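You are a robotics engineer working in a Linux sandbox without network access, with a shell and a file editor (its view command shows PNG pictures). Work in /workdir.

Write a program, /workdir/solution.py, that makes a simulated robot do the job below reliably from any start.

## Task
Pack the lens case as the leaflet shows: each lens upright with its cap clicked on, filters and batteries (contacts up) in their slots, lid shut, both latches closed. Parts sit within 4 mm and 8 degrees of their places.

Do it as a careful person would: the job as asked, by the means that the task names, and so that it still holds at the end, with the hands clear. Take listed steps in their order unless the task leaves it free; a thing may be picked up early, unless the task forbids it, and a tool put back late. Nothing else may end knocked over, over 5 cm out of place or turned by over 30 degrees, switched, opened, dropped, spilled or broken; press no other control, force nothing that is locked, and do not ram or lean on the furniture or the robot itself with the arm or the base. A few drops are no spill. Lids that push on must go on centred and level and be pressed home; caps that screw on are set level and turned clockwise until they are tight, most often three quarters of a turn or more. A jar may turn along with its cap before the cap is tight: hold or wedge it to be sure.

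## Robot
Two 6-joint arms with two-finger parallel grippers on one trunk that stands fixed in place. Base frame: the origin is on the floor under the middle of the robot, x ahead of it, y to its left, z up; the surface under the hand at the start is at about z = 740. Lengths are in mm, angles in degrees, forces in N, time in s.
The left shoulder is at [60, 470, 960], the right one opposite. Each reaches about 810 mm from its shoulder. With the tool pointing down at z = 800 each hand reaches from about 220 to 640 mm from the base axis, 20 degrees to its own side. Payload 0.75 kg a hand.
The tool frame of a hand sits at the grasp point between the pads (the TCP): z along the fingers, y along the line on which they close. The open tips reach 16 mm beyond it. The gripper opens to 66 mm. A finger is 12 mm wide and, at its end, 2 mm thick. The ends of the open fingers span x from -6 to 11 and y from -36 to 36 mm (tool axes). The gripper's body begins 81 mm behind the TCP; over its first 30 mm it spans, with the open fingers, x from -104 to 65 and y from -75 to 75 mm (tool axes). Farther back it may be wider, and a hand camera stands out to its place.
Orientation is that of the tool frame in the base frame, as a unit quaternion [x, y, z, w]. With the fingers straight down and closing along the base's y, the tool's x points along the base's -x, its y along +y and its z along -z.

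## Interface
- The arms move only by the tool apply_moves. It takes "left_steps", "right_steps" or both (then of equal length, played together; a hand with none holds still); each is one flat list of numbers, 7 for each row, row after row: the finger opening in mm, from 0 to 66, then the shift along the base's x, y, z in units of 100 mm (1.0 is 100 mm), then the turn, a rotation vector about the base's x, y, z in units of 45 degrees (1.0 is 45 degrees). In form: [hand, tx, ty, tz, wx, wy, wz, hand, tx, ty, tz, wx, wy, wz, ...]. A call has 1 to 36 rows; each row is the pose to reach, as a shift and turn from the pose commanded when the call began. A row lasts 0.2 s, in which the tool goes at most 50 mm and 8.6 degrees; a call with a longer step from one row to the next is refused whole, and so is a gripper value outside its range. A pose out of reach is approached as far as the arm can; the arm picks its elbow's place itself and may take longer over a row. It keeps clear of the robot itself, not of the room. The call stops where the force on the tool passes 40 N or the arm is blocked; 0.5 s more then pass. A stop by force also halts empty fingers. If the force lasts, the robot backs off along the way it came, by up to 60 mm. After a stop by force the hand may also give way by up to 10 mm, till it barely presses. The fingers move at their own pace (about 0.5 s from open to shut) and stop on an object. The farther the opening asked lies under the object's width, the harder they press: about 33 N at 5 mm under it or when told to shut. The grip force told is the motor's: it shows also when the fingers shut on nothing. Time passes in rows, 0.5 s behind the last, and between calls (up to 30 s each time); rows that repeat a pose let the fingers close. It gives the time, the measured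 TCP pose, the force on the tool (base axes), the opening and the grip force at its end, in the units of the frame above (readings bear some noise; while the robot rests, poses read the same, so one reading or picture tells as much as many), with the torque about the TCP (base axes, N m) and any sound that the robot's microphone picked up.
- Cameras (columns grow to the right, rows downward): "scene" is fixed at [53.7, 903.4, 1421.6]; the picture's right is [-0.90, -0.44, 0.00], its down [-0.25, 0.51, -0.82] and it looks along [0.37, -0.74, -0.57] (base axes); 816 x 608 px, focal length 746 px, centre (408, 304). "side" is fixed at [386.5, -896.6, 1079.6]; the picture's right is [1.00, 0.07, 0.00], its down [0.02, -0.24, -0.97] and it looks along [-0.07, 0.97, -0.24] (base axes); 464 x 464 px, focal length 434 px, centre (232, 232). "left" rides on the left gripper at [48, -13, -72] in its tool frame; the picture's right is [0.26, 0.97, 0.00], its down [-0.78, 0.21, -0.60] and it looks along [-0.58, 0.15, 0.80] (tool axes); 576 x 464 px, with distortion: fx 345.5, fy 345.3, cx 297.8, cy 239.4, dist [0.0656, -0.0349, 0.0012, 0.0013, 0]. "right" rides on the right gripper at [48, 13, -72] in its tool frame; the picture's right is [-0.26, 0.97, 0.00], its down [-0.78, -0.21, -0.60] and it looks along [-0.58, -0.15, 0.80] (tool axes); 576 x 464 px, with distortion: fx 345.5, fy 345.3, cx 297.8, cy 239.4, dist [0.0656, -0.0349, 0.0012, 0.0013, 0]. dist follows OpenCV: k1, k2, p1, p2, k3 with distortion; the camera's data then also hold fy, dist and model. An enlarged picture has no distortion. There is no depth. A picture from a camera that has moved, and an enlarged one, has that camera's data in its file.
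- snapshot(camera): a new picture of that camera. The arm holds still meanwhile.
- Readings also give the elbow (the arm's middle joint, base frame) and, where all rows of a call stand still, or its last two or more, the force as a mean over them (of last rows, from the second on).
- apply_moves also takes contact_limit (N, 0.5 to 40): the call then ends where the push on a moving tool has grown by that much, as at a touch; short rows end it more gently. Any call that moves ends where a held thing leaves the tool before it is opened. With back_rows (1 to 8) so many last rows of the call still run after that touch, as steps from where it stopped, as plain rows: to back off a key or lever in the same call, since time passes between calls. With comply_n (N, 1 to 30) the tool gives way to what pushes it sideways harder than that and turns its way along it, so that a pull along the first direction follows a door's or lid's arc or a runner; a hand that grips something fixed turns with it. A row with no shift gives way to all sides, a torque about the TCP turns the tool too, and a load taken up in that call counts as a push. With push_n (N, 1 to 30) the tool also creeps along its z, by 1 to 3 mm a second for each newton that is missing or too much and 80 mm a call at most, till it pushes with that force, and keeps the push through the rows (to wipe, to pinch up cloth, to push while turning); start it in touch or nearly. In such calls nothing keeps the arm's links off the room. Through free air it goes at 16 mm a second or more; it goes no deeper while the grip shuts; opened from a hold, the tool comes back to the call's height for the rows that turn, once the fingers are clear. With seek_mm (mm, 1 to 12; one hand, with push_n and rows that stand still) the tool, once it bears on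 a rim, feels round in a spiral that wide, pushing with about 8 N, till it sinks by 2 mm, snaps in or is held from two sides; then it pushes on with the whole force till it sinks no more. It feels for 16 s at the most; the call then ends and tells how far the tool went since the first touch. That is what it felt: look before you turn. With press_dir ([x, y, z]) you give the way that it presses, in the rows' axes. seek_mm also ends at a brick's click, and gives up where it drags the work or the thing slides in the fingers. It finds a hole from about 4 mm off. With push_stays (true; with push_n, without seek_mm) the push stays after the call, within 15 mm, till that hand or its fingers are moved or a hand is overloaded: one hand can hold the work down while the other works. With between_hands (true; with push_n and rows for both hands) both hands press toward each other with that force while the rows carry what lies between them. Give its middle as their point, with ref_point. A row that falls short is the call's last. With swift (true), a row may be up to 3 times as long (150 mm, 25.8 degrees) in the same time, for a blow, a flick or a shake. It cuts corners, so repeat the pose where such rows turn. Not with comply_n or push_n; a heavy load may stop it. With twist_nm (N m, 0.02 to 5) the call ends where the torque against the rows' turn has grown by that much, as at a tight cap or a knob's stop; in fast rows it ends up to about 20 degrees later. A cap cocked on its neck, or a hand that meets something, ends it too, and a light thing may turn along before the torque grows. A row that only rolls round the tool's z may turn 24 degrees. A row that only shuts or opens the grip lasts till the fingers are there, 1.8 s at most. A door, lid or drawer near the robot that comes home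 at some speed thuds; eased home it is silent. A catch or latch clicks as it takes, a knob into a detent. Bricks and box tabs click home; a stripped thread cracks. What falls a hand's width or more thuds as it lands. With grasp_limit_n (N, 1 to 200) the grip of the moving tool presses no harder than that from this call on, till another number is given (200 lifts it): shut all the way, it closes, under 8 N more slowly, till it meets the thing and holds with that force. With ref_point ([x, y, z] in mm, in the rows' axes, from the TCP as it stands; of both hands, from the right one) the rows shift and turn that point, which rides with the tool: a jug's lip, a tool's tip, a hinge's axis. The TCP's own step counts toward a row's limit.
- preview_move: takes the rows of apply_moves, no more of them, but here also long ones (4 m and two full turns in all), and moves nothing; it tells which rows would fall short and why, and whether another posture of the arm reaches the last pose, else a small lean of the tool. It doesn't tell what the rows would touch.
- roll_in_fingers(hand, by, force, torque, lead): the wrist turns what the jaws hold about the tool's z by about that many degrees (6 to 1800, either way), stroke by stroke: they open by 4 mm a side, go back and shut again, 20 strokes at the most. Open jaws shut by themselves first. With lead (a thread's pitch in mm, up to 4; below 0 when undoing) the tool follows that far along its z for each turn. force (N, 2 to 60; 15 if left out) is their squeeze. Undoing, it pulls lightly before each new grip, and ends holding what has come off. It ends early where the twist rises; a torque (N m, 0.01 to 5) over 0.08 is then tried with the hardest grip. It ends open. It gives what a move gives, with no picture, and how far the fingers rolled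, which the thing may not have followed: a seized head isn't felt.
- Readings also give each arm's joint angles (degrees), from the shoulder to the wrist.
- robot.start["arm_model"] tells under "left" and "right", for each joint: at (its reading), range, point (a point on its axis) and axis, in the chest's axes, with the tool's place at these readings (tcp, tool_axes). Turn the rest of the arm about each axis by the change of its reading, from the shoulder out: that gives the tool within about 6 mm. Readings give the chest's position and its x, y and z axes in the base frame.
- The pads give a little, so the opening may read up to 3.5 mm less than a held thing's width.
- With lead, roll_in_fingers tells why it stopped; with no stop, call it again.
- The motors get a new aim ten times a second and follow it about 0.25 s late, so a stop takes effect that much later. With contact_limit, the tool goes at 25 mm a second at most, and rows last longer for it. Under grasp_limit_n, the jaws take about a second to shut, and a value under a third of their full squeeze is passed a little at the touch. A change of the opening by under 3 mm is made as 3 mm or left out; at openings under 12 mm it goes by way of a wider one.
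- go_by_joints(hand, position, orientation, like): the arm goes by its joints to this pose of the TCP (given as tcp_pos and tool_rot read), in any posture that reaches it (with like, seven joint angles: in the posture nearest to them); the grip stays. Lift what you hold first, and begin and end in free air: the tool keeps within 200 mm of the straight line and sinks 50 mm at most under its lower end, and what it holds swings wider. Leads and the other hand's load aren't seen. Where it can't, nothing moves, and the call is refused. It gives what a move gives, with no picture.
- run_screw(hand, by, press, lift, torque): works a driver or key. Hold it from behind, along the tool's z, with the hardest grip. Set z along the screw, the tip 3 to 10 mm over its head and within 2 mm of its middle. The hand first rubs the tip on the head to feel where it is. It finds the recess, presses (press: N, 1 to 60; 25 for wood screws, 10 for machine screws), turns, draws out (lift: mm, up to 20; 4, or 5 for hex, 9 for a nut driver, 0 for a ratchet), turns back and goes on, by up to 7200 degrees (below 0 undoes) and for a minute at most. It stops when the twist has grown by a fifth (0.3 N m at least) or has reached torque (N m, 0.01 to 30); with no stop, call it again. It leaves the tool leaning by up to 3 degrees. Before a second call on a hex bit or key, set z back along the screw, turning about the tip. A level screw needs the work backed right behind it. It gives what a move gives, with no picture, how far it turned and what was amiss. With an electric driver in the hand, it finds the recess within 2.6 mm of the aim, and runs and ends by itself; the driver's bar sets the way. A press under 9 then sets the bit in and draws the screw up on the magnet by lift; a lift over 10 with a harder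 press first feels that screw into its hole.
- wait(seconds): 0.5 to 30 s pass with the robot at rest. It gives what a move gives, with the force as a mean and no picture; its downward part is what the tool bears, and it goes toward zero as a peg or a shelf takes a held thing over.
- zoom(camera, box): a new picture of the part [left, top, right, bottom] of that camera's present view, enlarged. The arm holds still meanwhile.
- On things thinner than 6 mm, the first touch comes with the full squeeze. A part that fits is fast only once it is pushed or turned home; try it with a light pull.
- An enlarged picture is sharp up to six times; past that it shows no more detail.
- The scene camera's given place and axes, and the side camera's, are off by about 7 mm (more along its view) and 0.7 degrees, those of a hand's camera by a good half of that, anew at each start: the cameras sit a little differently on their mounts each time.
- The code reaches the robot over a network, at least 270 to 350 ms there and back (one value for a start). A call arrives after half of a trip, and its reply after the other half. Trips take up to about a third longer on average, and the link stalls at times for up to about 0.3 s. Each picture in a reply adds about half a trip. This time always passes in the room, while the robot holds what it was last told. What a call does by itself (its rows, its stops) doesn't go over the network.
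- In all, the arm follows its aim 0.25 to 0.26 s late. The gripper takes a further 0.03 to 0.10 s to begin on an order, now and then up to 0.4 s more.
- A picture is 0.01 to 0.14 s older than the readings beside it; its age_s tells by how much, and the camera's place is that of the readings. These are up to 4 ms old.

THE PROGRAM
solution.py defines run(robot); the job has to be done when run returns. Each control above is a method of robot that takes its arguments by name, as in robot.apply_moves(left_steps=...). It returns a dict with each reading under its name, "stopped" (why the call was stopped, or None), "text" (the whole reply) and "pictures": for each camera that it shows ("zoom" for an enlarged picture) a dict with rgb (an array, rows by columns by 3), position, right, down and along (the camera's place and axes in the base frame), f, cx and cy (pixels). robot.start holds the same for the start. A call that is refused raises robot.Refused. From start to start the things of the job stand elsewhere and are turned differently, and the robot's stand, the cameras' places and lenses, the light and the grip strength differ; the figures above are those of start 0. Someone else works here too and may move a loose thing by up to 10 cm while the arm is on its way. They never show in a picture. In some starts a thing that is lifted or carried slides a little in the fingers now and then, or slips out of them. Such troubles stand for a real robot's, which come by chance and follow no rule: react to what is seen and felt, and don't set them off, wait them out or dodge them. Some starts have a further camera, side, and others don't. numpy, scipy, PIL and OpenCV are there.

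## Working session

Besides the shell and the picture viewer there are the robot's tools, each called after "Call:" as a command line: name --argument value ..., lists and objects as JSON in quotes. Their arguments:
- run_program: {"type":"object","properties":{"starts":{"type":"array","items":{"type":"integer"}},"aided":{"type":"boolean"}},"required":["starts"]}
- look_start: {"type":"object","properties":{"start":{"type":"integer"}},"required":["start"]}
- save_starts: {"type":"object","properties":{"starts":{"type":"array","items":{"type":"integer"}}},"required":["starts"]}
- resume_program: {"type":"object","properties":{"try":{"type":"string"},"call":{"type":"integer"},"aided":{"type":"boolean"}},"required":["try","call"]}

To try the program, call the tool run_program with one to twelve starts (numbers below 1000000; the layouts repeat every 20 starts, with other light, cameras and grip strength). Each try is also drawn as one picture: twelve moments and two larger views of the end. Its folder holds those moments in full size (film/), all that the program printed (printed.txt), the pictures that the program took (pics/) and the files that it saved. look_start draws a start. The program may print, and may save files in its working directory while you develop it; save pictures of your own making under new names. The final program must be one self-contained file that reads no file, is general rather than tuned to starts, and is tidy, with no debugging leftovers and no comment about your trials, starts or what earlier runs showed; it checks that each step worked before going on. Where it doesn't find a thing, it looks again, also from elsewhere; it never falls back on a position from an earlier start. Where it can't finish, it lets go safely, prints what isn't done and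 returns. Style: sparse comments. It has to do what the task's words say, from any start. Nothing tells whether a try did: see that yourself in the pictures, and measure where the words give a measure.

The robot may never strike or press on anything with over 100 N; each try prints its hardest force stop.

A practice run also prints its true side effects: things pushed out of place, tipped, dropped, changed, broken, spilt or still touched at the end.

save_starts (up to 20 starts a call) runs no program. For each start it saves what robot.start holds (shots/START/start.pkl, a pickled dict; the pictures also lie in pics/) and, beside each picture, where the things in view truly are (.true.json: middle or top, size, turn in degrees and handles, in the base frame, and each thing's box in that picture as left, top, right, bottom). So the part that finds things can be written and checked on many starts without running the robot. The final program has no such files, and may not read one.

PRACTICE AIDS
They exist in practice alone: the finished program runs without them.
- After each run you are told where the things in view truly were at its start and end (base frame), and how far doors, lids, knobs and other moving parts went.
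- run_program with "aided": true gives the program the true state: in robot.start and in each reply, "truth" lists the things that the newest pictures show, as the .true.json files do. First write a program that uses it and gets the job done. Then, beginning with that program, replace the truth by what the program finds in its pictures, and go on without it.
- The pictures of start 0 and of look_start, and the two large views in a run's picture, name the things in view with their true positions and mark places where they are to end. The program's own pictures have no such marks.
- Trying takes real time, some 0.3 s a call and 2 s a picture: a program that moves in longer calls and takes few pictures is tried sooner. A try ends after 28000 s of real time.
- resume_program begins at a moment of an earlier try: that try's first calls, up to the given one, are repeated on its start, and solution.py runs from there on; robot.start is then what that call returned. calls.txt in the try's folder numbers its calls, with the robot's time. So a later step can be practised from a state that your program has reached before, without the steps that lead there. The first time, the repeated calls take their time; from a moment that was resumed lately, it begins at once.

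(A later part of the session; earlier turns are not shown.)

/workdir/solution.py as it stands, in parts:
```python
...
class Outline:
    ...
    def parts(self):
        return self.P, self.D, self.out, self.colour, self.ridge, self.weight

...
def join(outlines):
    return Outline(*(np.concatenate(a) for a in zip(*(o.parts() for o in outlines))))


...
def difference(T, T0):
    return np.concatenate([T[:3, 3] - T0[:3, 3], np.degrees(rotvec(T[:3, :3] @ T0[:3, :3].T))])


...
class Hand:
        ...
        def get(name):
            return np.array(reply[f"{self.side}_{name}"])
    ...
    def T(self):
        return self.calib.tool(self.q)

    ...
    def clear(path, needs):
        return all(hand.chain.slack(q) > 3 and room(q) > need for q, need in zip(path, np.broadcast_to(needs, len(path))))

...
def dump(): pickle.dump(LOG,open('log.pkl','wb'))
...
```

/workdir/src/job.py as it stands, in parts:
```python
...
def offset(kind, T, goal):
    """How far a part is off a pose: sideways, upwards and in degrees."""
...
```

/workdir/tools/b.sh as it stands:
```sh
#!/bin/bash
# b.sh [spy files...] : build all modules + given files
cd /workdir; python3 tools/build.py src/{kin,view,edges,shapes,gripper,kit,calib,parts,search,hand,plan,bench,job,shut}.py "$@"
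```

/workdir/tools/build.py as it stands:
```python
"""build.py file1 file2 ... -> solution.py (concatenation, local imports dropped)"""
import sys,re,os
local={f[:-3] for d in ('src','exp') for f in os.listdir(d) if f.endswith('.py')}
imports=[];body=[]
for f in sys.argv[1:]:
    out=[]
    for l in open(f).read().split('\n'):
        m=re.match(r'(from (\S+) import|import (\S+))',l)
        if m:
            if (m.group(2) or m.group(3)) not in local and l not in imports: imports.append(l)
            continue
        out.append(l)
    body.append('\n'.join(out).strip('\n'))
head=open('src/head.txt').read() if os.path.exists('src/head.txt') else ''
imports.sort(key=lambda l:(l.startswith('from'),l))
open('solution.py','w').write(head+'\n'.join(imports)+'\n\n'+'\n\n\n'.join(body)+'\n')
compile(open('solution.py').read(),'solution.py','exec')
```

```bash
cd /workdir; ls runs/022_start7 runs/022_start7/pics | head -24; head -8 runs/022_start7/calls.txt | cut -c1-150
cat > exp/spy.py <<'E'
import pickle, time, traceback
LOG = []
TXT = open('log.txt', 'w', buffering=1)
NAMES = {'wide': 'green', 'normal': 'blue', 'portrait': 'yellow', 'long': 'red', 'amber': 'amber', 'daylight': 'blue', 'dense': 'grey', 'camera': ''}
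def f1(a): return np.round(np.asarray(a, float), 1).tolist()
class Spy:
    def __init__(s, r): s.r = r; s.start = r.start; s.Refused = r.Refused; s.truth = []; s.n = 0; s.t = 0; s.origin = None; s.see(r.start)
    def see(s, r):
        if r.get('truth'): s.truth = r['truth']
        s.t = r.get('time_s', s.t)
        for t in s.truth:
            if t['name'] == 'lens case' and s.origin is None: s.origin = np.array([t['centre'][0] + 6, t['centre'][1], 751])
    def __getattr__(s, k):
        def f(**kw):
            r = getattr(s.r, k)(**kw); s.n += 1; s.see(r)
            LOG.append(dict(kind=k, n=s.n, kw=kw, r={a: b for a, b in r.items() if a not in ('pictures', 'text')}))
            if r.get('stopped') or r.get('heard') or 'since the first' in r.get('text', '') or 'short by' in r.get('text', ''):
                say('   !!', ' | '.join(l for l in r['text'].split('\n') if l and not l.startswith(('left_', 'right_', 'chest', 'time_s', 'truth', 'left joints', 'right joints')))[:170])
            return r
        return f
SPY = [None]
def say(*a): print(f'{SPY[0].n:4d} {SPY[0].t:6.0f}', *a, file=TXT)
def true(part):
    s = SPY[0]
    ts = [t for t in s.truth if 'size' in t and t['name'].split()[-1] == part.kind.family and NAMES.get(t['name'].split()[0]) == part.kind.colour]
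    if not ts or s.origin is None: return 'T?'
    p = part.T[:3, 3] if part.T is not None else part.last if part.last is not None else np.zeros(3)
    t = min(ts, key=lambda t: np.linalg.norm(t['centre'] - s.origin - p))
    return f"true {f1(t['centre'] - s.origin)} t{t['tilt']}"
def desc(part): return f"{part.name} " + ('None' if part.T is None else f"{f1(part.T[:3, 3])} t{np.degrees(np.arccos(np.clip(part.T[2, 2], -1, 1))):.1f}") + ' ' + true(part)
def hts(T): return f"{f1(T[:3, 3])} h{np.degrees(np.arctan2(T[1, 2], T[0, 2])):.0f} t{np.degrees(np.arccos(np.clip(-T[2, 2], -1, 1))):.0f} s{0 if T[2, 0] > 0 else 180}"
def wrap(cls, name, before=None, after=None):
    old = getattr(cls, name)
    def f(self, *a, **kw):
        pre = before(self, *a, **kw) if before else None
        r = old(self, *a, **kw)
        if after: after(self, r, pre, *a, **kw)
        return r
    setattr(cls, name, f)
SEEN = []
wrap(Sighting, '__init__', None, lambda s, r, pre, *a, **k: SEEN.append(s) if len(SEEN) < 60 else None)
def after_look(b, v, pre, hand, *a):
    d = difference(v.T, pre)
    LOG.append(dict(kind='look', n=SPY[0].n, side=hand.side, T=v.T, mount=hand.calib.mount, width=hand.width, score=v.score, case=b.case, lid=b.lid,
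                    white=b.white[hand], parts=[p.T for p in b.parts], carried=b.parts.index(b.carried) if b.carried else None, q=hand.q, load=hand.load))
    say(f"    look {hand.side[0]} {v.score:.0f} d{np.linalg.norm(d[:3]):.1f}/{np.linalg.norm(d[3:]):.1f} case{f1(difference(b.case, np.eye(4))[[0, 1, 5]])}",
        ' '.join(f"{s.kind.colour[:1]}{s.kind.family[0]}{s.edges:.2f}/{s.colours:.1f}/{s.sight:.1f}" for s in SEEN[:8] if s.sight > 0.2),
        (f'w{hand.width} n{len(SEEN)} ' + desc(b.carried)) if b.carried else '')
wrap(Bench, 'look', lambda b, hand, *a: (SEEN.clear(), hand.T @ hand.calib.mount)[1], after_look)
wrap(Bench, 'identify', lambda b, *a: [p for p in b.parts if p.T is None], lambda b, r, pre, *a: [say('  identify', desc(p)) for p in pre])
wrap(Bench, 'search', lambda b, p: say(' search', desc(p), p.last))
wrap(Bench, 'travel', lambda b, h, T, *a, **k: time.process_time(),
     lambda b, r, t, h, T, *a, **k: say(f"   travel {h.side[0]} {hts(T)} miss {f1(h.T[:3, 3] - T[:3, 3])} cpu {time.process_time() - t:.1f}"))
wrap(Hand, 'hop', None, lambda h, r, pre, T: say(f"   hop miss {f1(h.T[:3, 3] - T[:3, 3])} bias {f1(h.bias)}"))
wrap(Hand, 'follow', None, lambda h, r, pre, path, speed=35, fine=False: LOG.append(dict(kind='follow', n=SPY[0].n, side=h.side, goal=h.goal, q=h.q, bias=h.bias, load=h.load, fine=fine)))
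wrap(Hand, 'hop', None, lambda h, r, pre, T: LOG.append(dict(kind='hop', n=SPY[0].n, side=h.side, goal=h.goal, q=h.q, bias=h.bias, load=h.load)))
wrap(Hand, 'fingers', None, lambda h, r, pre, g, f=200: say(f"   fingers {g:.0f} -> {h.width} at {f1(h.T[:3, 3])}"))
wrap(Hand, 'press', None, lambda h, r, pre, T, F, *a: say(f"   press {f1(F)} off {f1(h.T[:3, 3] - T[:3, 3])} force {LOG[-1]['r'][h.side + '_force']}"))
wrap(Hand, 'seek', lambda h, r: say('   SEEK', f1(h.T[:3, 3])), lambda h, r, pre, *a: say('   sought', f1(h.T[:3, 3])))
wrap(Packer, 'pack', lambda b, p: say('PACK', desc(p)), lambda b, r, pre, p: say('DONE', desc(p)))
wrap(Packer, 'pick', lambda b, p: say(' pick', desc(p)))
wrap(Packer, 'plan', lambda b, *a: time.process_time(), lambda b, r, t, p, o: say(f"  plan {len(o)} options {len(r[0])} places cpu {time.process_time() - t:.1f}"))
wrap(Packer, 'destination', None, lambda b, r, pre, *a: say(' put at', f1(r[1][:3, 3]), f1(r[1][:3, 2]), 'depth', r[0].depth))
wrap(Packer, 'confirm', lambda *a: SEEN.clear(), lambda b, r, pre, p, T, v: say(f" confirm e{SEEN[0].edges:.2f} off {f1(offset(p.kind, SEEN[0].T, T))}", desc(p)))
wrap(Packer, 'click_on', None, lambda b, r, pre, p: say(' click', r, desc(p)))
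wrap(Packer, 'inspect', None, lambda b, r, pre: say('inspect', [p.name for p in b.parts if not p.packed], [(round(s.edges, 2), round(s.sight, 1)) for s in SEEN[-9:]]))
wrap(Packer, 'recover', lambda b: say(' SETBACK', (lambda e: (str(e[1])[:90], [f.name for f in traceback.extract_tb(e[2]) if f.name != 'f'][-4:]))(__import__('sys').exc_info())))
def moving(): return [(t['name'][:10], t['now']) for t in SPY[0].truth if 'now' in t]
wrap(Job, 'shut_lid', lambda b: say('LID'), lambda b, r, pre: say(moving()))
wrap(Job, 'lid_is_shut', None, lambda b, r, pre: say(' shut?', r, moving()))
wrap(Job, 'close_latch', lambda b, h, o: say('LATCH', h.side), lambda b, r, pre, h, o: say(b.latches, moving()))
plain_run = run
def run(robot):
    SPY[0] = Spy(robot)
    try: plain_run(SPY[0])
    except Exception: say(traceback.format_exc()); raise
    finally:
        say('END cpu', round(time.process_time()))
        pickle.dump(LOG, open('log.pkl', 'wb'))
E
bash tools/b.sh exp/spy.py; wc -l solution.py; python3 -m pyflakes solution.py 2>&1 | head
```

```text
runs/022_start7:
calls.txt
film
film.png
log.pkl
pics
printed.txt
solution.py

runs/022_start7/pics:
000_left.json
000_left.png
000_right.json
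000_right.png
000_scene.json
000_scene.png
000_side.json
000_side.png
002_left.json
002_left.png
004_right.json
004_right.png
008_left.json
008_left.png
1 1.8 s wait
2 2.1 s snapshot
3 4.2 s wait
4 4.5 s snapshot
5 6.8 s go_by_joints
6 10.0 s go_by_joints
7 10.3 s snapshot
8 10.8 s snapshot
2069 solution.py
python3.13: No module named pyflakes
```

Call:
run_program --starts '[3,9]' --aided true

```text
start 3: the program ran to its end; ended at 1480 s after 626 calls; force stops 0; side effects: none; picture: runs/024_start3/film.png
truly, at the start (base frame, mm): wide lens middle [425.0, 245.0, 776.0], turned -90.0 degrees; normal lens middle [528.0, 388.0, 779.0], turned 26.0 degrees; portrait lens middle [504.0, 213.0, 782.0], turned 6.0 degrees; long lens middle [442.0, 393.0, 785.0], turned -23.0 degrees; amber filter middle [330.0, -245.0, 778.0], turned -90.0 degrees; daylight filter middle [330.0, -295.0, 778.0], turned -90.0 degrees; dense filter middle [330.0, -195.0, 778.0], turned -90.0 degrees; camera battery middle [293.0, 380.0, 779.0], turned 167.0 degrees; camera battery middle [373.0, 259.0, 779.0], turned 0.0 degrees; wide lens cap middle [347.0, -372.0, 756.0], turned -110.0 degrees; normal lens cap middle [442.0, -175.0, 756.0], turned 34.0 degrees; portrait lens cap middle [525.0, -205.0, 756.0], turned -90.0 degrees; long lens cap middle [504.0, -300.0, 756.0], turned 5.0 degrees; left case latch middle [287.0, 105.0, 780.0], turned to 75.0 degrees (shut 0.0, open 75.0); right case latch middle [287.0, -65.0, 780.0], turned to 75.0 degrees (shut 0.0, open 75.0); lens case middle [399.0, 20.0, 773.0], turned -90.0 degrees
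truly, at the end (base frame, mm): wide lens middle [432.0, 123.0, 784.0], turned 94.0 degrees; normal lens middle [431.0, 60.0, 787.0], turned -22.0 degrees; portrait lens middle [433.0, -9.0, 790.0], turned 102.0 degrees; long lens middle [433.0, -82.0, 793.0], turned 162.0 degrees; amber filter middle [353.0, 131.0, 784.0], turned 90.0 degrees; daylight filter middle [354.0, 90.0, 784.0], turned 90.0 degrees; dense filter middle [353.0, 47.0, 784.0], turned -90.0 degrees; camera battery middle [354.0, -80.0, 787.0], turned -90.0 degrees; camera battery middle [354.0, -21.0, 787.0], turned 90.0 degrees; wide lens cap middle [432.0, 123.0, 812.0], turned 118.0 degrees; normal lens cap middle [431.0, 60.0, 818.0], turned -42.0 degrees; portrait lens cap middle [433.0, -9.0, 824.0], turned -156.0 degrees; long lens cap middle [433.0, -82.0, 830.0], turned 141.0 degrees; right case latch middle [306.0, -66.0, 795.0], turned to -0.0 degrees (shut 0.0, open 75.0); left case latch middle [305.0, 104.0, 795.0], turned to -0.0 degrees (shut 0.0, open 75.0); leaflet middle [692.0, 393.0, 873.0], turned -87.0 degrees
truly, parts that move: left case latch turns from 0 (shut) to 75 (open) degrees: 75 at the start, -0 to 75 on the way, -0 at the end; right case latch turns from 0 (shut) to 75 (open) degrees: 75 at the start, -0 to 75 on the way, -0 at the end; lens case lid turns from 0 (shut) to 100 (open) degrees: 100 at the start, -0 to 100 on the way, -0 at the end
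The case is packed, shut and latched.

start 9: the program ran to its end; ended at 1597 s after 667 calls; force stops 1, the hardest at 40 N; side effects: none; picture: runs/024_start9/film.png
truly, at the start (base frame, mm): wide lens middle [425.0, 245.0, 776.0], turned -90.0 degrees; normal lens middle [561.0, 358.0, 779.0], turned -167.0 degrees; portrait lens middle [535.0, 275.0, 782.0], turned -131.0 degrees; long lens middle [398.0, 340.0, 785.0], turned -76.0 degrees; amber filter middle [330.0, -245.0, 778.0], turned -90.0 degrees; daylight filter middle [330.0, -295.0, 778.0], turned -90.0 degrees; dense filter middle [330.0, -195.0, 778.0], turned -90.0 degrees; camera battery middle [363.0, 259.0, 779.0], turned 134.0 degrees; camera battery middle [492.0, 371.0, 779.0], turned 42.0 degrees; wide lens cap middle [506.0, -364.0, 756.0], turned 81.0 degrees; normal lens cap middle [436.0, -176.0, 756.0], turned 93.0 degrees; portrait lens cap middle [537.0, -157.0, 756.0], turned 85.0 degrees; long lens cap middle [378.0, -342.0, 756.0], turned -180.0 degrees; left case latch middle [287.0, 105.0, 780.0], turned to 75.0 degrees (shut 0.0, open 75.0); lens case lid middle [552.0, 20.0, 882.0], turned to 100.0 degrees (shut 0.0, open 100.0); lens case middle [399.0, 20.0, 773.0], turned -90.0 degrees
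truly, at the end (base frame, mm): wide lens middle [431.0, 122.0, 784.0], turned 97.0 degrees; normal lens middle [432.0, 60.0, 787.0], turned -57.0 degrees; portrait lens middle [432.0, -7.0, 790.0], turned -170.0 degrees; long lens middle [431.0, -80.0, 793.0], turned 104.0 degrees; amber filter middle [354.0, 131.0, 784.0], turned 90.0 degrees; daylight filter middle [355.0, 89.0, 784.0], turned 90.0 degrees; dense filter middle [354.0, 47.0, 784.0], turned 91.0 degrees; camera battery middle [355.0, -20.0, 787.0], turned -90.0 degrees; camera battery middle [355.0, -79.0, 787.0], turned 90.0 degrees; wide lens cap middle [431.0, 122.0, 812.0], turned -106.0 degrees; normal lens cap middle [432.0, 60.0, 818.0], turned 8.0 degrees; portrait lens cap middle [432.0, -7.0, 824.0], turned -20.0 degrees; long lens cap middle [431.0, -80.0, 830.0], turned 1.0 degrees; left case latch middle [306.0, 105.0, 795.0], turned to -0.0 degrees (shut 0.0, open 75.0); right case latch middle [286.0, -65.0, 780.0], turned to 75.0 degrees (shut 0.0, open 75.0); white lead middle [640.0, -276.0, 743.0]
truly, parts that move: left case latch turns from 0 (shut) to 75 (open) degrees: 75 at the start, -0 to 75 on the way, -0 at the end; lens case lid turns from 0 (shut) to 100 (open) degrees: 100 at the start, -0 to 100 on the way, -0 at the end; right case latch turns from 0 (shut) to 75 (open) degrees: 75 at the start, 75 to 75 on the way, 75 at the end
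Not done: the right latch is not closed: it found no way there; nothing moved
```

```bash
cd /workdir; cp solution.py old/sol_024.py; head -75 runs/024_start3/log.txt | cut -c1-190; grep -n -E "SETBACK|SEEK|!!|END|search|inspect" runs/024_start*/log.txt | cut -c10-230
```

```text
   8     10     look l 414 d9.1/1.7 case[0.1, 0.1, -0.0]  
  10     23    travel l [-13.8, 1.4, 178.5] h-90 t15 s0 miss [-1.9, -2.1, 2.7] cpu 0.1
  11     23     look l 404 d2.2/0.5 case[-0.1, 0.1, -0.0]  
  12     28    travel l [-80.0, 420.0, 260.0] h0 t10 s180 miss [0.4, 0.5, 2.5] cpu 0.0
  15     31     look r 476 d12.5/2.4 case[0.0, 0.0, 0.0]  
  17     44    travel r [-5.2, -23.8, 178.1] h90 t25 s0 miss [-2.1, 1.5, 4.2] cpu 0.1
  18     44     look r 364 d3.2/0.7 case[-0.2, -0.0, 0.0]  
  19     50    travel r [-80.0, -420.0, 260.0] h0 t10 s180 miss [1.1, 0.1, 1.0] cpu 0.0
  20     53    travel l [-53.4, 244.3, 227.7] h140 t15 s0 miss [1.2, 0.6, -0.4] cpu 0.0
  21     53     look l 367 d1.1/0.2 case[0.1, 0.1, 0.0]  
  22     56    travel l [109.4, 320.1, 227.7] h160 t15 s0 miss [1.0, -1.7, 2.7] cpu 0.0
  23     56     look l 139 d0.4/0.1 case[-0.1, 0.1, 0.0]  
  24     60    travel l [9.6, 467.0, 225.7] h180 t25 s0 miss [0.7, -1.6, -0.0] cpu 0.0
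  25     60     look l 90 d0.5/0.1 case[-0.1, 0.1, 0.0]  
  26     63    travel l [-115.7, 301.1, 225.7] h140 t25 s0 miss [2.0, 1.1, 0.9] cpu 0.0
  27     63     look l 305 d0.3/0.2 case[0.1, 0.1, 0.0]  
  28     68    travel l [-80.0, 420.0, 260.0] h0 t10 s180 miss [1.6, -1.4, 1.9] cpu 0.0
  29     71    travel r [-63.0, -246.2, 229.4] h-120 t15 s0 miss [1.1, -0.1, -0.3] cpu 0.0
  30     71     look r 533 d1.9/0.2 case[0.1, -0.1, 0.0]  
  31     75    travel r [88.9, -277.6, 224.8] h-120 t5 s0 miss [0.4, 2.0, 1.0] cpu 0.0
  32     75     look r 205 d1.6/0.1 case[-0.3, 0.1, 0.1]  
  33     78    travel r [127.0, -346.2, 229.4] h-120 t15 s0 miss [0.9, -0.2, 1.5] cpu 0.0
  34     78     look r 172 d1.3/0.0 case[-0.3, 0.1, 0.1]  
  35     81    travel r [27.7, -335.1, 227.6] h-140 t25 s0 miss [1.0, 0.4, -0.4] cpu 0.0
  36     81     look r 236 d0.5/0.1 case[-0.3, 0.0, 0.1]  
  36     81   identify green lens [20.0, 225.2, 25.0] t0.1 true [20.0, 225.0, 25.0] t0
  36     81   identify blue lens [122.7, 367.9, 28.0] t0.1 true [123.0, 368.0, 28.0] t0
  36     81   identify yellow lens [98.6, 193.2, 31.1] t0.2 true [99.0, 193.0, 31.0] t0
  36     81   identify red lens [36.8, 372.9, 33.9] t0.0 true [37.0, 373.0, 34.0] t0
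  36     81   identify green cap [-57.9, -391.5, 5.6] t0.0 true [-58.0, -392.0, 5.0] t0
  36     81   identify blue cap [37.0, -194.7, 5.7] t0.1 true [37.0, -195.0, 5.0] t0
  36     81   identify yellow cap [119.9, -224.7, 5.7] t0.1 true [120.0, -225.0, 5.0] t0
  36     81   identify red cap [98.9, -319.6, 5.7] t0.1 true [99.0, -320.0, 5.0] t0
  36     81   identify amber filter [-74.4, -265.5, 27.4] t1.2 true [-75.0, -265.0, 27.0] t0
  36     81   identify blue filter [-74.9, -314.5, 26.5] t1.1 true [-75.0, -315.0, 27.0] t0
  36     81   identify grey filter [-74.8, -215.7, 26.0] t1.1 true [-75.0, -215.0, 27.0] t0
  36     81   identify battery [-32.0, 239.0, 27.9] t0.2 true [-32.0, 239.0, 28.0] t0
  36     81   identify battery [-111.9, 360.0, 28.0] t0.2 true [-112.0, 360.0, 28.0] t0
  36     81 PACK green lens [20.0, 225.2, 25.0] t0.1 true [20.0, 225.0, 25.0] t0
  36     81  pick green lens [20.0, 225.2, 25.0] t0.1 true [20.0, 225.0, 25.0] t0
  36     81   plan 12 options 1 places cpu 0.2
  37     97    travel r [-80.0, -420.0, 260.0] h0 t10 s180 miss [0.8, 1.2, 1.8] cpu 0.0
  38     98    fingers 58 -> 58.1 at [-79.7, 419.4, 260.8]
  39    104    travel l [25.9, 225.4, 98.0] h-178 t10 s0 miss [-0.5, -2.0, 1.1] cpu 0.0
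  40    104     look l 140 d0.3/0.1 case[-0.3, 0.1, 0.1] gl0.71/0.4/1.0 yl0.71/0.5/0.7 b0.83/0.5/0.5 
  41    108    hop miss [-0.1, -0.2, 0.0] bias [-0.2, 0.1, 0.1, -0.2, -0.0, -0.2]
  42    108     look l 116 d0.3/0.1 case[-0.3, 0.2, 0.1] gl0.75/0.4/1.0 yl0.77/0.6/0.7 b0.79/0.0/0.3 
  44    113    fingers 0 -> 42.9 at [27.9, 226.7, 49.7]
  46    115     look l 94 d0.2/0.1 case[-0.3, 0.1, 0.1] gl0.64/0.3/0.9 yl0.74/0.3/0.5 b0.81/0.0/0.3 w42.9 n5 green lens [20.8, 228.0, 73.4] t0.0 true [21.0, 228.0, 73.0] t0
  46    115  put at [27.5, 103.1, 33.0] [-0.0, 0.0, 1.0] depth 32.0
  48    126    travel l [19.4, 103.2, 94.5] h-4 t10 s0 miss [0.8, 0.6, -0.5] cpu 0.2
  49    126     look l 175 d1.6/0.2 case[-0.0, 0.2, 0.0] gl0.77/0.0/0.8 w42.9 n1 green lens [28.2, 105.5, 69.5] t0.5 true [28.0, 105.0, 69.0] t1
  50    131    hop miss [-0.7, -1.0, 0.3] bias [-0.1, -0.1, 0.3, -0.2, -0.2, 0.2]
  51    131     look l 175 d1.6/0.2 case[-0.0, 0.3, 0.0] gl0.75/-0.1/0.9 w42.9 n1 green lens [27.7, 103.6, 69.7] t0.6 true [28.0, 104.0, 70.0] t0
  54    136    press [-0.0, -0.0, -2.5] off [0.2, -0.4, 0.2] force [1.8, -0.5, 7.6]
  55    138    fingers 58 -> 57.8 at [20.3, 103.0, 58.0]
  57    140     look l 192 d1.5/0.2 case[-0.0, 0.2, 0.0] gl0.79/0.0/0.8 
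  57    140  confirm e0.82 off [1.0, -0.7, 1.4] green lens [28.4, 104.4, 33.0] t0.1 true [29.0, 104.0, 33.0] t0
  57    140 DONE green lens [28.4, 104.4, 33.0] t0.1 true [29.0, 104.0, 33.0] t0
  57    140 PACK blue lens [122.7, 367.9, 28.0] t0.1 true [123.0, 368.0, 28.0] t0
  57    140  pick blue lens [122.7, 367.9, 28.0] t0.1 true [123.0, 368.0, 28.0] t0
  57    140   plan 17 options 1 places cpu 0.3
  58    143    fingers 63 -> 62.9 at [20.8, 101.7, 100.1]
  60    156    travel l [122.8, 365.3, 100.3] h91 t30 s180 miss [0.2, -0.7, 2.0] cpu 0.2
  61    156     look l 5 d1.2/0.2 case[-0.0, 0.2, 0.0] bl0.70/0.5/0.7 rl0.66/0.4/0.5 
  62    160    hop miss [0.0, 0.7, -1.3] bias [-0.2, 0.3, -0.1, 0.1, 0.1, 0.2]
  63    160     look l 9 d1.1/0.2 case[-0.0, 0.2, 0.0] bl0.66/0.5/0.8 rl0.76/0.3/0.3 
  65    165    fingers 0 -> 48.1 at [123.6, 363.5, 55.6]
  67    167     look l 6 d1.0/0.2 case[-0.0, 0.2, 0.0] bl0.61/0.5/0.9 rl0.71/0.4/0.5 w48.1 n2 blue lens [125.1, 369.7, 74.5] t1.7 true [125.0, 371.0, 74.0] t1
  67    167  put at [28.0, 41.2, 36.0] [0.0, 0.0, 1.0] depth 32.0
  68    175    travel l [25.5, 38.8, 100.6] h45 t29 s180 miss [3.2, 1.6, 1.9] cpu 0.1
  69    175     look l 32 d0.6/0.2 case[0.1, 0.2, -0.0] bl0.56/0.1/0.9 bl0.27/-0.0/0.9 bl0.32/0.2/0.8 bl0.32/0.1/0.8 bl0.22/-0.1/0.8 bl0.29/0.3/0.8 bl0.29/0.2/0.9 bl0.23/0.0/0.9 w48.1 n29 bl
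  70    179    hop miss [-0.3, -0.2, -1.5] bias [-0.1, 0.2, 0.3, 0.8, -0.2, -0.1]
  71    179     look l 26 d0.9/0.2 case[0.1, 0.2, -0.0] bl0.57/0.1/0.9 bl0.23/-0.1/0.9 bl0.33/0.3/0.8 bl0.46/0.1/0.8 bl0.22/-0.0/0.8 bl0.31/0.2/0.8 bl0.31/0.1/0.9 bl0.20/0.0/0.9 w48.1 n29 bl
  74    185    press [-0.0, -0.0, -2.5] off [-0.3, -0.5, 0.7] force [2.6, -3.7, 11.2]
start3/log.txt:99:  97    240    SEEK [27.5, -27.7, 101.4]
start3/log.txt:100:  98    245    !! the left tool went since the first touch: [-0.3, 1.2, -30.5] | stopped in row 3 (left hand): it sank and bears again, or is held from two sides; the commanded pose is now
start3/log.txt:113: 109    266  SETBACK ('it is no longer where it was', ['pack', 'pick'])
start3/log.txt:116: 113    271  search red lens None true [-58.0, 342.0, 34.0] t0 [ 37.07272484 372.75591838  34.13709958]
start3/log.txt:180: 178    416    !! heard: snap
start3/log.txt:219: 217    507    !! heard: snap
start3/log.txt:256: 254    596    !! heard: snap
start3/log.txt:293: 291    675    !! heard: snap
start3/log.txt:393: 389    879    SEEK [-47.0, 106.6, 93.5]
start3/log.txt:394: 390    896    !! the right tool went since the first touch: [0.7, 4.8, -2.2]
start3/log.txt:396: 391    897  SETBACK ('it does not go in', ['pack', 'put', 'lower'])
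start3/log.txt:461: 460   1041    SEEK [-49.9, 109.2, 89.2]
start3/log.txt:462: 461   1060    !! the right tool went since the first touch: [-1.6, -1.1, -1.0]
start3/log.txt:465: 465   1066    !! right hand out of reach, approached as far as the arm can: row 1 (row 1: the arm can't take that pose from this posture; short by 0.0 mm and 3.0 degrees)
start3/log.txt:487: 486   1115    SEEK [-49.3, 70.1, 94.5]
start3/log.txt:488: 487   1127    !! the right tool went since the first touch: [-0.7, -5.7, -21.2] | stopped in row 3 (right hand): it sank and bears again, or is held from two sides; the commanded pose is 
start3/log.txt:491: 490   1131    SEEK [-50.0, 65.2, 69.2]
start3/log.txt:492: 491   1134    !! the right tool went since the first touch: [-0.2, 0.7, -5.9] | stopped in row 3 (right hand): it sank and bears again, or is held from two sides; the commanded pose is no
start3/log.txt:517: 515   1184    SEEK [-49.1, 23.6, 88.8]
start3/log.txt:518: 516   1204    !! the right tool went since the first touch: [-2.1, -1.9, -0.7]
start3/log.txt:576: 572   1318 inspect [] [(np.float64(0.8), np.float64(1.0)), (np.float64(0.84), np.float64(1.5)), (np.float64(0.74), np.float64(0.7)), (np.float64(0.8), np.float64(0.6)), (np.float64(0.84), np.float64(1.
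start3/log.txt:597: 600   1406    !! heard: click
start3/log.txt:613: 622   1466    !! heard: click
start3/log.txt:618: 626   1480 END cpu 61
start9/log.txt:158: 156    379    !! heard: snap
start9/log.txt:198: 196    476    !! heard: snap
start9/log.txt:236: 234    573    !! heard: snap
start9/log.txt:272: 270    652    !! heard: snap
start9/log.txt:416: 414    973    SEEK [-48.8, 32.8, 91.5]
start9/log.txt:417: 415    992    !! the right tool went since the first touch: [0.2, 1.4, -1.0]
start9/log.txt:442: 439   1045    SEEK [-47.3, -39.5, 94.1]
start9/log.txt:443: 440   1052    !! the left tool went since the first touch: [-0.7, 3.1, -31.8] | stopped in row 3 (left hand): it sank and bears again, or is held from two sides; the commanded pose is now
start9/log.txt:451: 446   1060  search battery None true [-49.0, -41.0, 36.0] t0 None
start9/log.txt:457: 449   1065  SETBACK ('no hand can bring it to its seat', ['pack', 'pick'])
start9/log.txt:462: 452   1073  SETBACK ('no hand can bring it to its seat', ['pack', 'pick'])
start9/log.txt:467: 455   1080  SETBACK ('no hand can bring it to its seat', ['pack', 'pick'])
start9/log.txt:472: 458   1088  SETBACK ('no hand can bring it to its seat', ['pack', 'pick'])
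start9/log.txt:477: 461   1095  SETBACK ('no hand can bring it to its seat', ['pack', 'pick'])
start9/log.txt:482: 464   1103  SETBACK ('no hand can bring it to its seat', ['pack', 'pick'])
start9/log.txt:487: 467   1110  SETBACK ('no hand can bring it to its seat', ['pack', 'pick'])
start9/log.txt:492: 470   1118  SETBACK ('no hand can bring it to its seat', ['pack', 'pick'])
start9/log.txt:497: 473   1125  SETBACK ('no hand can bring it to its seat', ['pack', 'pick'])
start9/log.txt:502: 476   1132  SETBACK ('no hand can bring it to its seat', ['pack', 'pick'])
start9/log.txt:507: 479   1140  SETBACK ('no hand can bring it to its seat', ['pack', 'pick'])
start9/log.txt:512: 482   1148  SETBACK ('no hand can bring it to its seat', ['pack', 'pick'])
start9/log.txt:519: 489   1162 inspect ['battery'] [(np.float64(0.64), np.float64(0.8)), (np.float64(0.76), np.float64(1.8)), (np.float64(0.76), np.float64(1.9)), (np.float64(0.73), np.float64(0.9)), (np.float64(0.85), np
start9/log.txt:521: 489   1162  search battery None true [-49.0, -41.0, 36.0] t0 [-58.90577488 126.11994881  62.57982186]
start9/log.txt:527: 491   1166  SETBACK ('no hand can bring it to its seat', ['pack', 'pick'])
start9/log.txt:532: 494   1174  SETBACK ('no hand can bring it to its seat', ['pack', 'pick'])
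start9/log.txt:537: 497   1181  SETBACK ('no hand can bring it to its seat', ['pack', 'pick'])
start9/log.txt:542: 500   1189  SETBACK ('no hand can bring it to its seat', ['pack', 'pick'])
start9/log.txt:547: 503   1197  SETBACK ('no hand can bring it to its seat', ['pack', 'pick'])
start9/log.txt:552: 506   1205  SETBACK ('no hand can bring it to its seat', ['pack', 'pick'])
start9/log.txt:557: 509   1213  SETBACK ('no hand can bring it to its seat', ['pack', 'pick'])
start9/log.txt:562: 512   1221  SETBACK ('no hand can bring it to its seat', ['pack', 'pick'])
start9/log.txt:567: 515   1229  SETBACK ('no hand can bring it to its seat', ['pack', 'pick'])
start9/log.txt:572: 518   1236  SETBACK ('no hand can bring it to its seat', ['pack', 'pick'])
start9/log.txt:577: 521   1244  SETBACK ('no hand can bring it to its seat', ['pack', 'pick'])
start9/log.txt:582: 524   1252  SETBACK ('no hand can bring it to its seat', ['pack', 'pick'])
start9/log.txt:589: 531   1266 inspect ['amber filter', 'battery'] [(np.float64(0.65), np.float64(0.8)), (np.float64(0.78), np.float64(1.9)), (np.float64(0.76), np.float64(1.9)), (np.float64(0.65), np.float64(0.9)), (np.f
start9/log.txt:591: 531   1266  search amber filter None true [-50.0, 111.0, 33.0] t0 [-52.02318535 119.91886725  28.26776477]
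start9/log.txt:598: 533   1270  search battery None true [-49.0, -41.0, 36.0] t0 [-63.70594101  38.14843965  50.50191537]
start9/log.txt:643: 571   1360 inspect [] [(np.float64(0.76), np.float64(1.2)), (np.float64(0.7), np.float64(1.5)), (np.float64(0.75), np.float64(1.9)), (np.float64(0.82), np.float64(2.0)), (np.float64(0.9), np.float64(0.
start9/log.txt:648: 577   1393    !! heard: thud
start9/log.txt:663: 594   1440    !! stops so far: 1, the hardest at 40 N | stopped in row 6 (left hand): the force on the tool passed its limit at 40 N (the readings are from after the stop); the commanded 
start9/log.txt:664: 595   1441  SETBACK ('stopped in row 6 (left hand): the force on the tool passed its limit at 40 N (the readings', ['close_latch', 'move', 'follow', 'send'])
start9/log.txt:682: 623   1506    !! heard: click | stops so far: 1, the hardest at 40 N
start9/log.txt:696: 640   1560    !! right hand out of reach, approached as far as the arm can: row 2 (row 2: the arm would meet the other arm; short by 37.0 mm and 4.0 degrees) | the left wrist leant on som
start9/log.txt:697: 641   1561    !! right hand out of reach, approached as far as the arm can: row 1 (row 1: the arm would meet the other arm; short by 6.0 mm and 1.0 degrees) | the left wrist leant on some
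start9/log.txt:698: 641   1561  SETBACK ('a move fell short', ['close_latch', 'move', 'follow', 'send'])
start9/log.txt:699: 643   1563    !! left hand out of reach, approached as far as the arm can: row 1 (row 1: the arm would meet the other arm; short by 26.0 mm and 3.0 degrees) | the left wrist leant on some
start9/log.txt:700: 644   1565    !! left hand out of reach, approached as far as the arm can: row 1 (row 1: the arm would meet the other arm; short by 10.0 mm and 1.0 degrees) | the left wrist leant on some
start9/log.txt:704: 648   1569    !! the left wrist leant on something, up to 19 N | stops so far: 2, the hardest at 40 N | stopped (left hand): the arm was blocked (hand on the other arm); the commanded pos
start9/log.txt:705: 649   1570  SETBACK ('stopped (left hand): the arm was blocked (hand on the other arm); the commanded pose is no', ['close_latch', 'use', 'travel', 'jump'])
start9/log.txt:711: 656   1578  SETBACK ('it found no way there; nothing moved', ['use', 'travel', 'jump', 'call'])
start9/log.txt:718: 666   1596 END cpu 183
```

```bash
cd /workdir; sed -n '296,330p;372,396p' runs/024_start3/log.txt | cut -c1-215 | sed -E 's/case\[[^]]*\] //'
```

```text
 292    677 DONE red cap [28.8, -101.3, 79.8] t0.2 true [29.0, -101.0, 79.0] t0
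 292    677 PACK amber filter [-74.4, -265.5, 27.4] t1.2 true [-75.0, -265.0, 27.0] t0
 292    677  pick amber filter [-74.4, -265.5, 27.4] t1.2 true [-75.0, -265.0, 27.0] t0
 292    677   plan 22 options 1 places cpu 0.1
 293    679    fingers 64 -> 63.7 at [25.0, -100.8, 133.0]
 295    691    travel r [-74.8, -262.5, 100.8] h-89 t31 s180 miss [-0.3, -0.1, -0.7] cpu 0.1
 296    691     look r 51 d1.7/0.1 af0.91/0.3/0.6 bf0.76/0.0/0.7 
 297    696    hop miss [0.1, 0.1, 0.5] bias [-0.2, 0.1, 0.0, 0.1, -0.0, 0.2]
 298    696     look r 42 d1.3/0.1 af0.89/0.1/0.7 bf0.92/-0.1/0.7 
 299    700    hop miss [1.1, -0.7, -0.2] bias [-0.3, 0.1, 0.1, -0.0, -0.2, 0.2]
 300    700     look r 41 d1.4/0.1 af0.89/0.1/0.7 bf0.95/-0.1/0.7 
 302    705    fingers 0 -> 49.1 at [-72.7, -262.3, 52.6]
 304    707     look r 39 d1.2/0.1 af0.95/0.2/0.8 w49.1 n2 amber filter [-73.3, -265.0, 74.8] t0.9 true [-73.0, -265.0, 75.0] t1
 304    707   plan 0 options 23 places cpu 1.0
 304    707  put at [-75.0, -265.0, 27.0] [0.0, -0.0, 1.0] depth 12
 305    713    travel r [-75.2, -261.8, 70.1] h-88 t29 s180 miss [0.4, 0.2, -0.3] cpu 0.0
 306    713     look r 31 d1.3/0.2 af0.94/0.2/0.8 bf0.92/0.0/0.4 w49.1 n2 amber filter [-75.9, -264.5, 44.0] t0.4 true [-76.0, -264.0, 44.0] t0
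 307    717    hop miss [0.1, -0.7, -0.7] bias [-0.3, 0.1, 0.0, 0.1, -0.0, 0.0]
 308    717     look r 28 d1.4/0.1 af0.92/0.2/0.8 bf0.92/0.0/0.4 w49.1 n2 amber filter [-76.3, -265.2, 43.4] t0.1 true [-76.0, -265.0, 44.0] t1
 309    722    hop miss [1.4, -1.1, -0.1] bias [-0.4, 0.1, -0.1, 0.2, -0.0, -0.0]
 310    722     look r 31 d1.5/0.1 af0.60/0.2/0.8 bf0.92/0.0/0.4 w49.1 n2 amber filter [-74.3, -265.6, 43.0] t1.6 true [-74.0, -265.0, 39.0] t1
 311    726    hop miss [1.9, -0.6, 0.1] bias [-0.4, 0.1, -0.1, 0.2, -0.0, 0.0]
 312    726     look r 31 d1.5/0.1 af0.41/0.2/0.8 af0.45/0.3/0.8 af0.68/0.3/0.8 af0.49/0.2/0.8 af0.43/0.3/0.8 af0.62/0.2/0.8 af0.29/0.2/0.8 af0.41/0.2/0.7 w49.1 n28 amber filter [-74.6, -265.1
 313    731    hop miss [0.8, -0.0, -0.4] bias [-0.4, 0.1, -0.1, 0.2, -0.1, -0.0]
 314    731     look r 34 d1.4/0.0 af0.95/0.3/0.9 bf0.93/-0.1/0.5 w49.1 n2 amber filter [-75.6, -264.2, 43.6] t2.0 true [-76.0, -264.0, 44.0] t2
 315    735    hop miss [0.5, -0.2, -1.2] bias [-0.4, 0.1, -0.1, 0.1, -0.1, -0.0]
 316    735     look r 35 d1.4/0.1 af0.93/0.2/0.9 bf0.93/0.0/0.5 w49.1 n2 amber filter [-76.1, -264.7, 42.8] t0.2 true [-76.0, -265.0, 43.0] t0
 317    740    hop miss [0.6, -0.7, -0.3] bias [-0.4, 0.1, -0.1, 0.0, -0.1, -0.0]
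 318    740     look r 33 d1.3/0.1 af0.94/0.3/0.9 bf0.93/0.0/0.5 w49.1 n2 amber filter [-75.7, -265.4, 44.1] t0.1 true [-76.0, -265.0, 45.0] t0
 321    745    press [-0.0, -0.0, -2.5] off [0.9, -1.1, -0.6] force [0.7, -1.5, 7.8]
 322    746    fingers 64 -> 64.0 at [-76.4, -262.4, 60.5]
 324    748     look r 47 d1.3/0.1 af0.86/0.3/0.6 bf0.93/-0.1/0.7 
 324    748  confirm e0.91 off [0.2, -0.9, 2.1] amber filter [-75.3, -265.3, 26.6] t0.1 true [-75.0, -265.0, 27.0] t0
 324    748  pick amber filter [-75.3, -265.3, 26.6] t0.1 true [-75.0, -265.0, 27.0] t0
 324    748   plan 21 options 1 places cpu 0.0
 366    827    hop miss [0.1, -0.4, 0.0] bias [-0.3, 0.1, -0.1, 0.0, 0.3, 0.0]
 367    827     look r 38 d1.7/0.1 af0.91/0.2/0.7 bf0.95/-0.1/0.7 
 368    832    hop miss [1.5, -0.5, -0.1] bias [-0.4, 0.2, -0.2, -0.1, 0.2, 0.0]
 369    832     look r 38 d1.6/0.1 af0.89/0.1/0.7 bf0.94/-0.1/0.7 
 371    837    fingers 0 -> 49.1 at [-74.2, -263.3, 53.7]
 373    839     look r 40 d1.7/0.1 af0.95/0.3/0.8 w49.1 n2 amber filter [-75.0, -265.7, 75.8] t0.4 true [-75.0, -266.0, 76.0] t0
 373    839  put at [-50.1, 111.5, 33.0] [0.0, 0.0, 1.0] depth 32.0
 375    850    travel r [-50.2, 108.9, 97.2] h90 t30 s180 miss [0.6, 0.6, -0.6] cpu 0.2
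 376    850     look r 87 d0.8/0.1 af0.74/-0.1/0.8 gc0.83/0.6/0.6 b0.76/0.2/0.6 w49.1 n4 amber filter [-49.8, 113.0, 67.9] t4.5 true [-50.0, 112.0, 66.0] t1
 377    855    hop miss [-0.2, 0.2, 1.7] bias [-0.2, -0.2, 0.4, -0.5, -0.2, 0.1]
 378    855     look r 63 d1.3/0.1 af0.65/-0.0/0.8 gc0.84/0.7/0.6 b0.75/0.0/0.5 w49.1 n4 amber filter [-49.5, 112.5, 72.6] t0.6 true [-50.0, 113.0, 71.0] t5
 379    859    hop miss [0.5, -1.7, 1.5] bias [-0.3, -0.3, 0.8, -0.2, -0.3, -0.2]
 380    859     look r 63 d1.2/0.1 af0.62/-0.1/0.8 gc0.82/0.6/0.6 b0.72/0.0/0.6 w49.1 n4 amber filter [-49.1, 111.3, 71.7] t0.5 true [-49.0, 111.0, 70.0] t5
 381    864    hop miss [0.9, -1.4, 0.3] bias [-0.2, -0.2, 0.8, -0.3, -0.4, -0.2]
 382    864     look r 70 d1.2/0.1 af0.60/-0.1/0.8 gc0.84/0.6/0.6 b0.71/0.0/0.6 w49.1 n4 amber filter [-48.7, 111.8, 70.4] t0.8 true [-49.0, 111.0, 69.0] t5
 383    868    hop miss [-1.6, -0.1, -0.0] bias [-0.2, -0.2, 0.8, -0.2, -0.4, -0.2]
 384    868     look r 62 d1.2/0.2 af0.64/-0.1/0.8 gc0.85/0.6/0.6 b0.73/0.0/0.5 w49.1 n4 amber filter [-51.3, 113.2, 70.4] t0.2 true [-51.0, 113.0, 69.0] t5
 385    872    hop miss [0.1, -2.2, -3.0] bias [-0.2, -0.2, 0.8, -0.3, -0.4, -0.2]
 386    872     look r 60 d1.0/0.1 af0.61/-0.3/0.8 gc0.83/0.6/0.6 b0.67/0.0/0.6 w49.1 n4 amber filter [-49.6, 110.1, 67.2] t0.6 true [-49.0, 110.0, 66.0] t5
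 387    877    hop miss [0.1, -1.4, -0.6] bias [-0.2, -0.3, 0.9, -0.2, -0.4, -0.2]
 388    877     look r 63 d1.0/0.1 af0.60/-0.2/0.8 gc0.84/0.6/0.6 b0.69/0.0/0.6 w49.1 n4 amber filter [-49.6, 111.1, 69.9] t0.5 true [-49.0, 111.0, 68.0] t5
 389    879    SEEK [-47.0, 106.6, 93.5]
 390    896    !! the right tool went since the first touch: [0.7, 4.8, -2.2]
 391    897    sought [-46.9, 113.4, 91.7]
 391    897  SETBACK ('it does not go in', ['pack', 'put', 'lower'])
```

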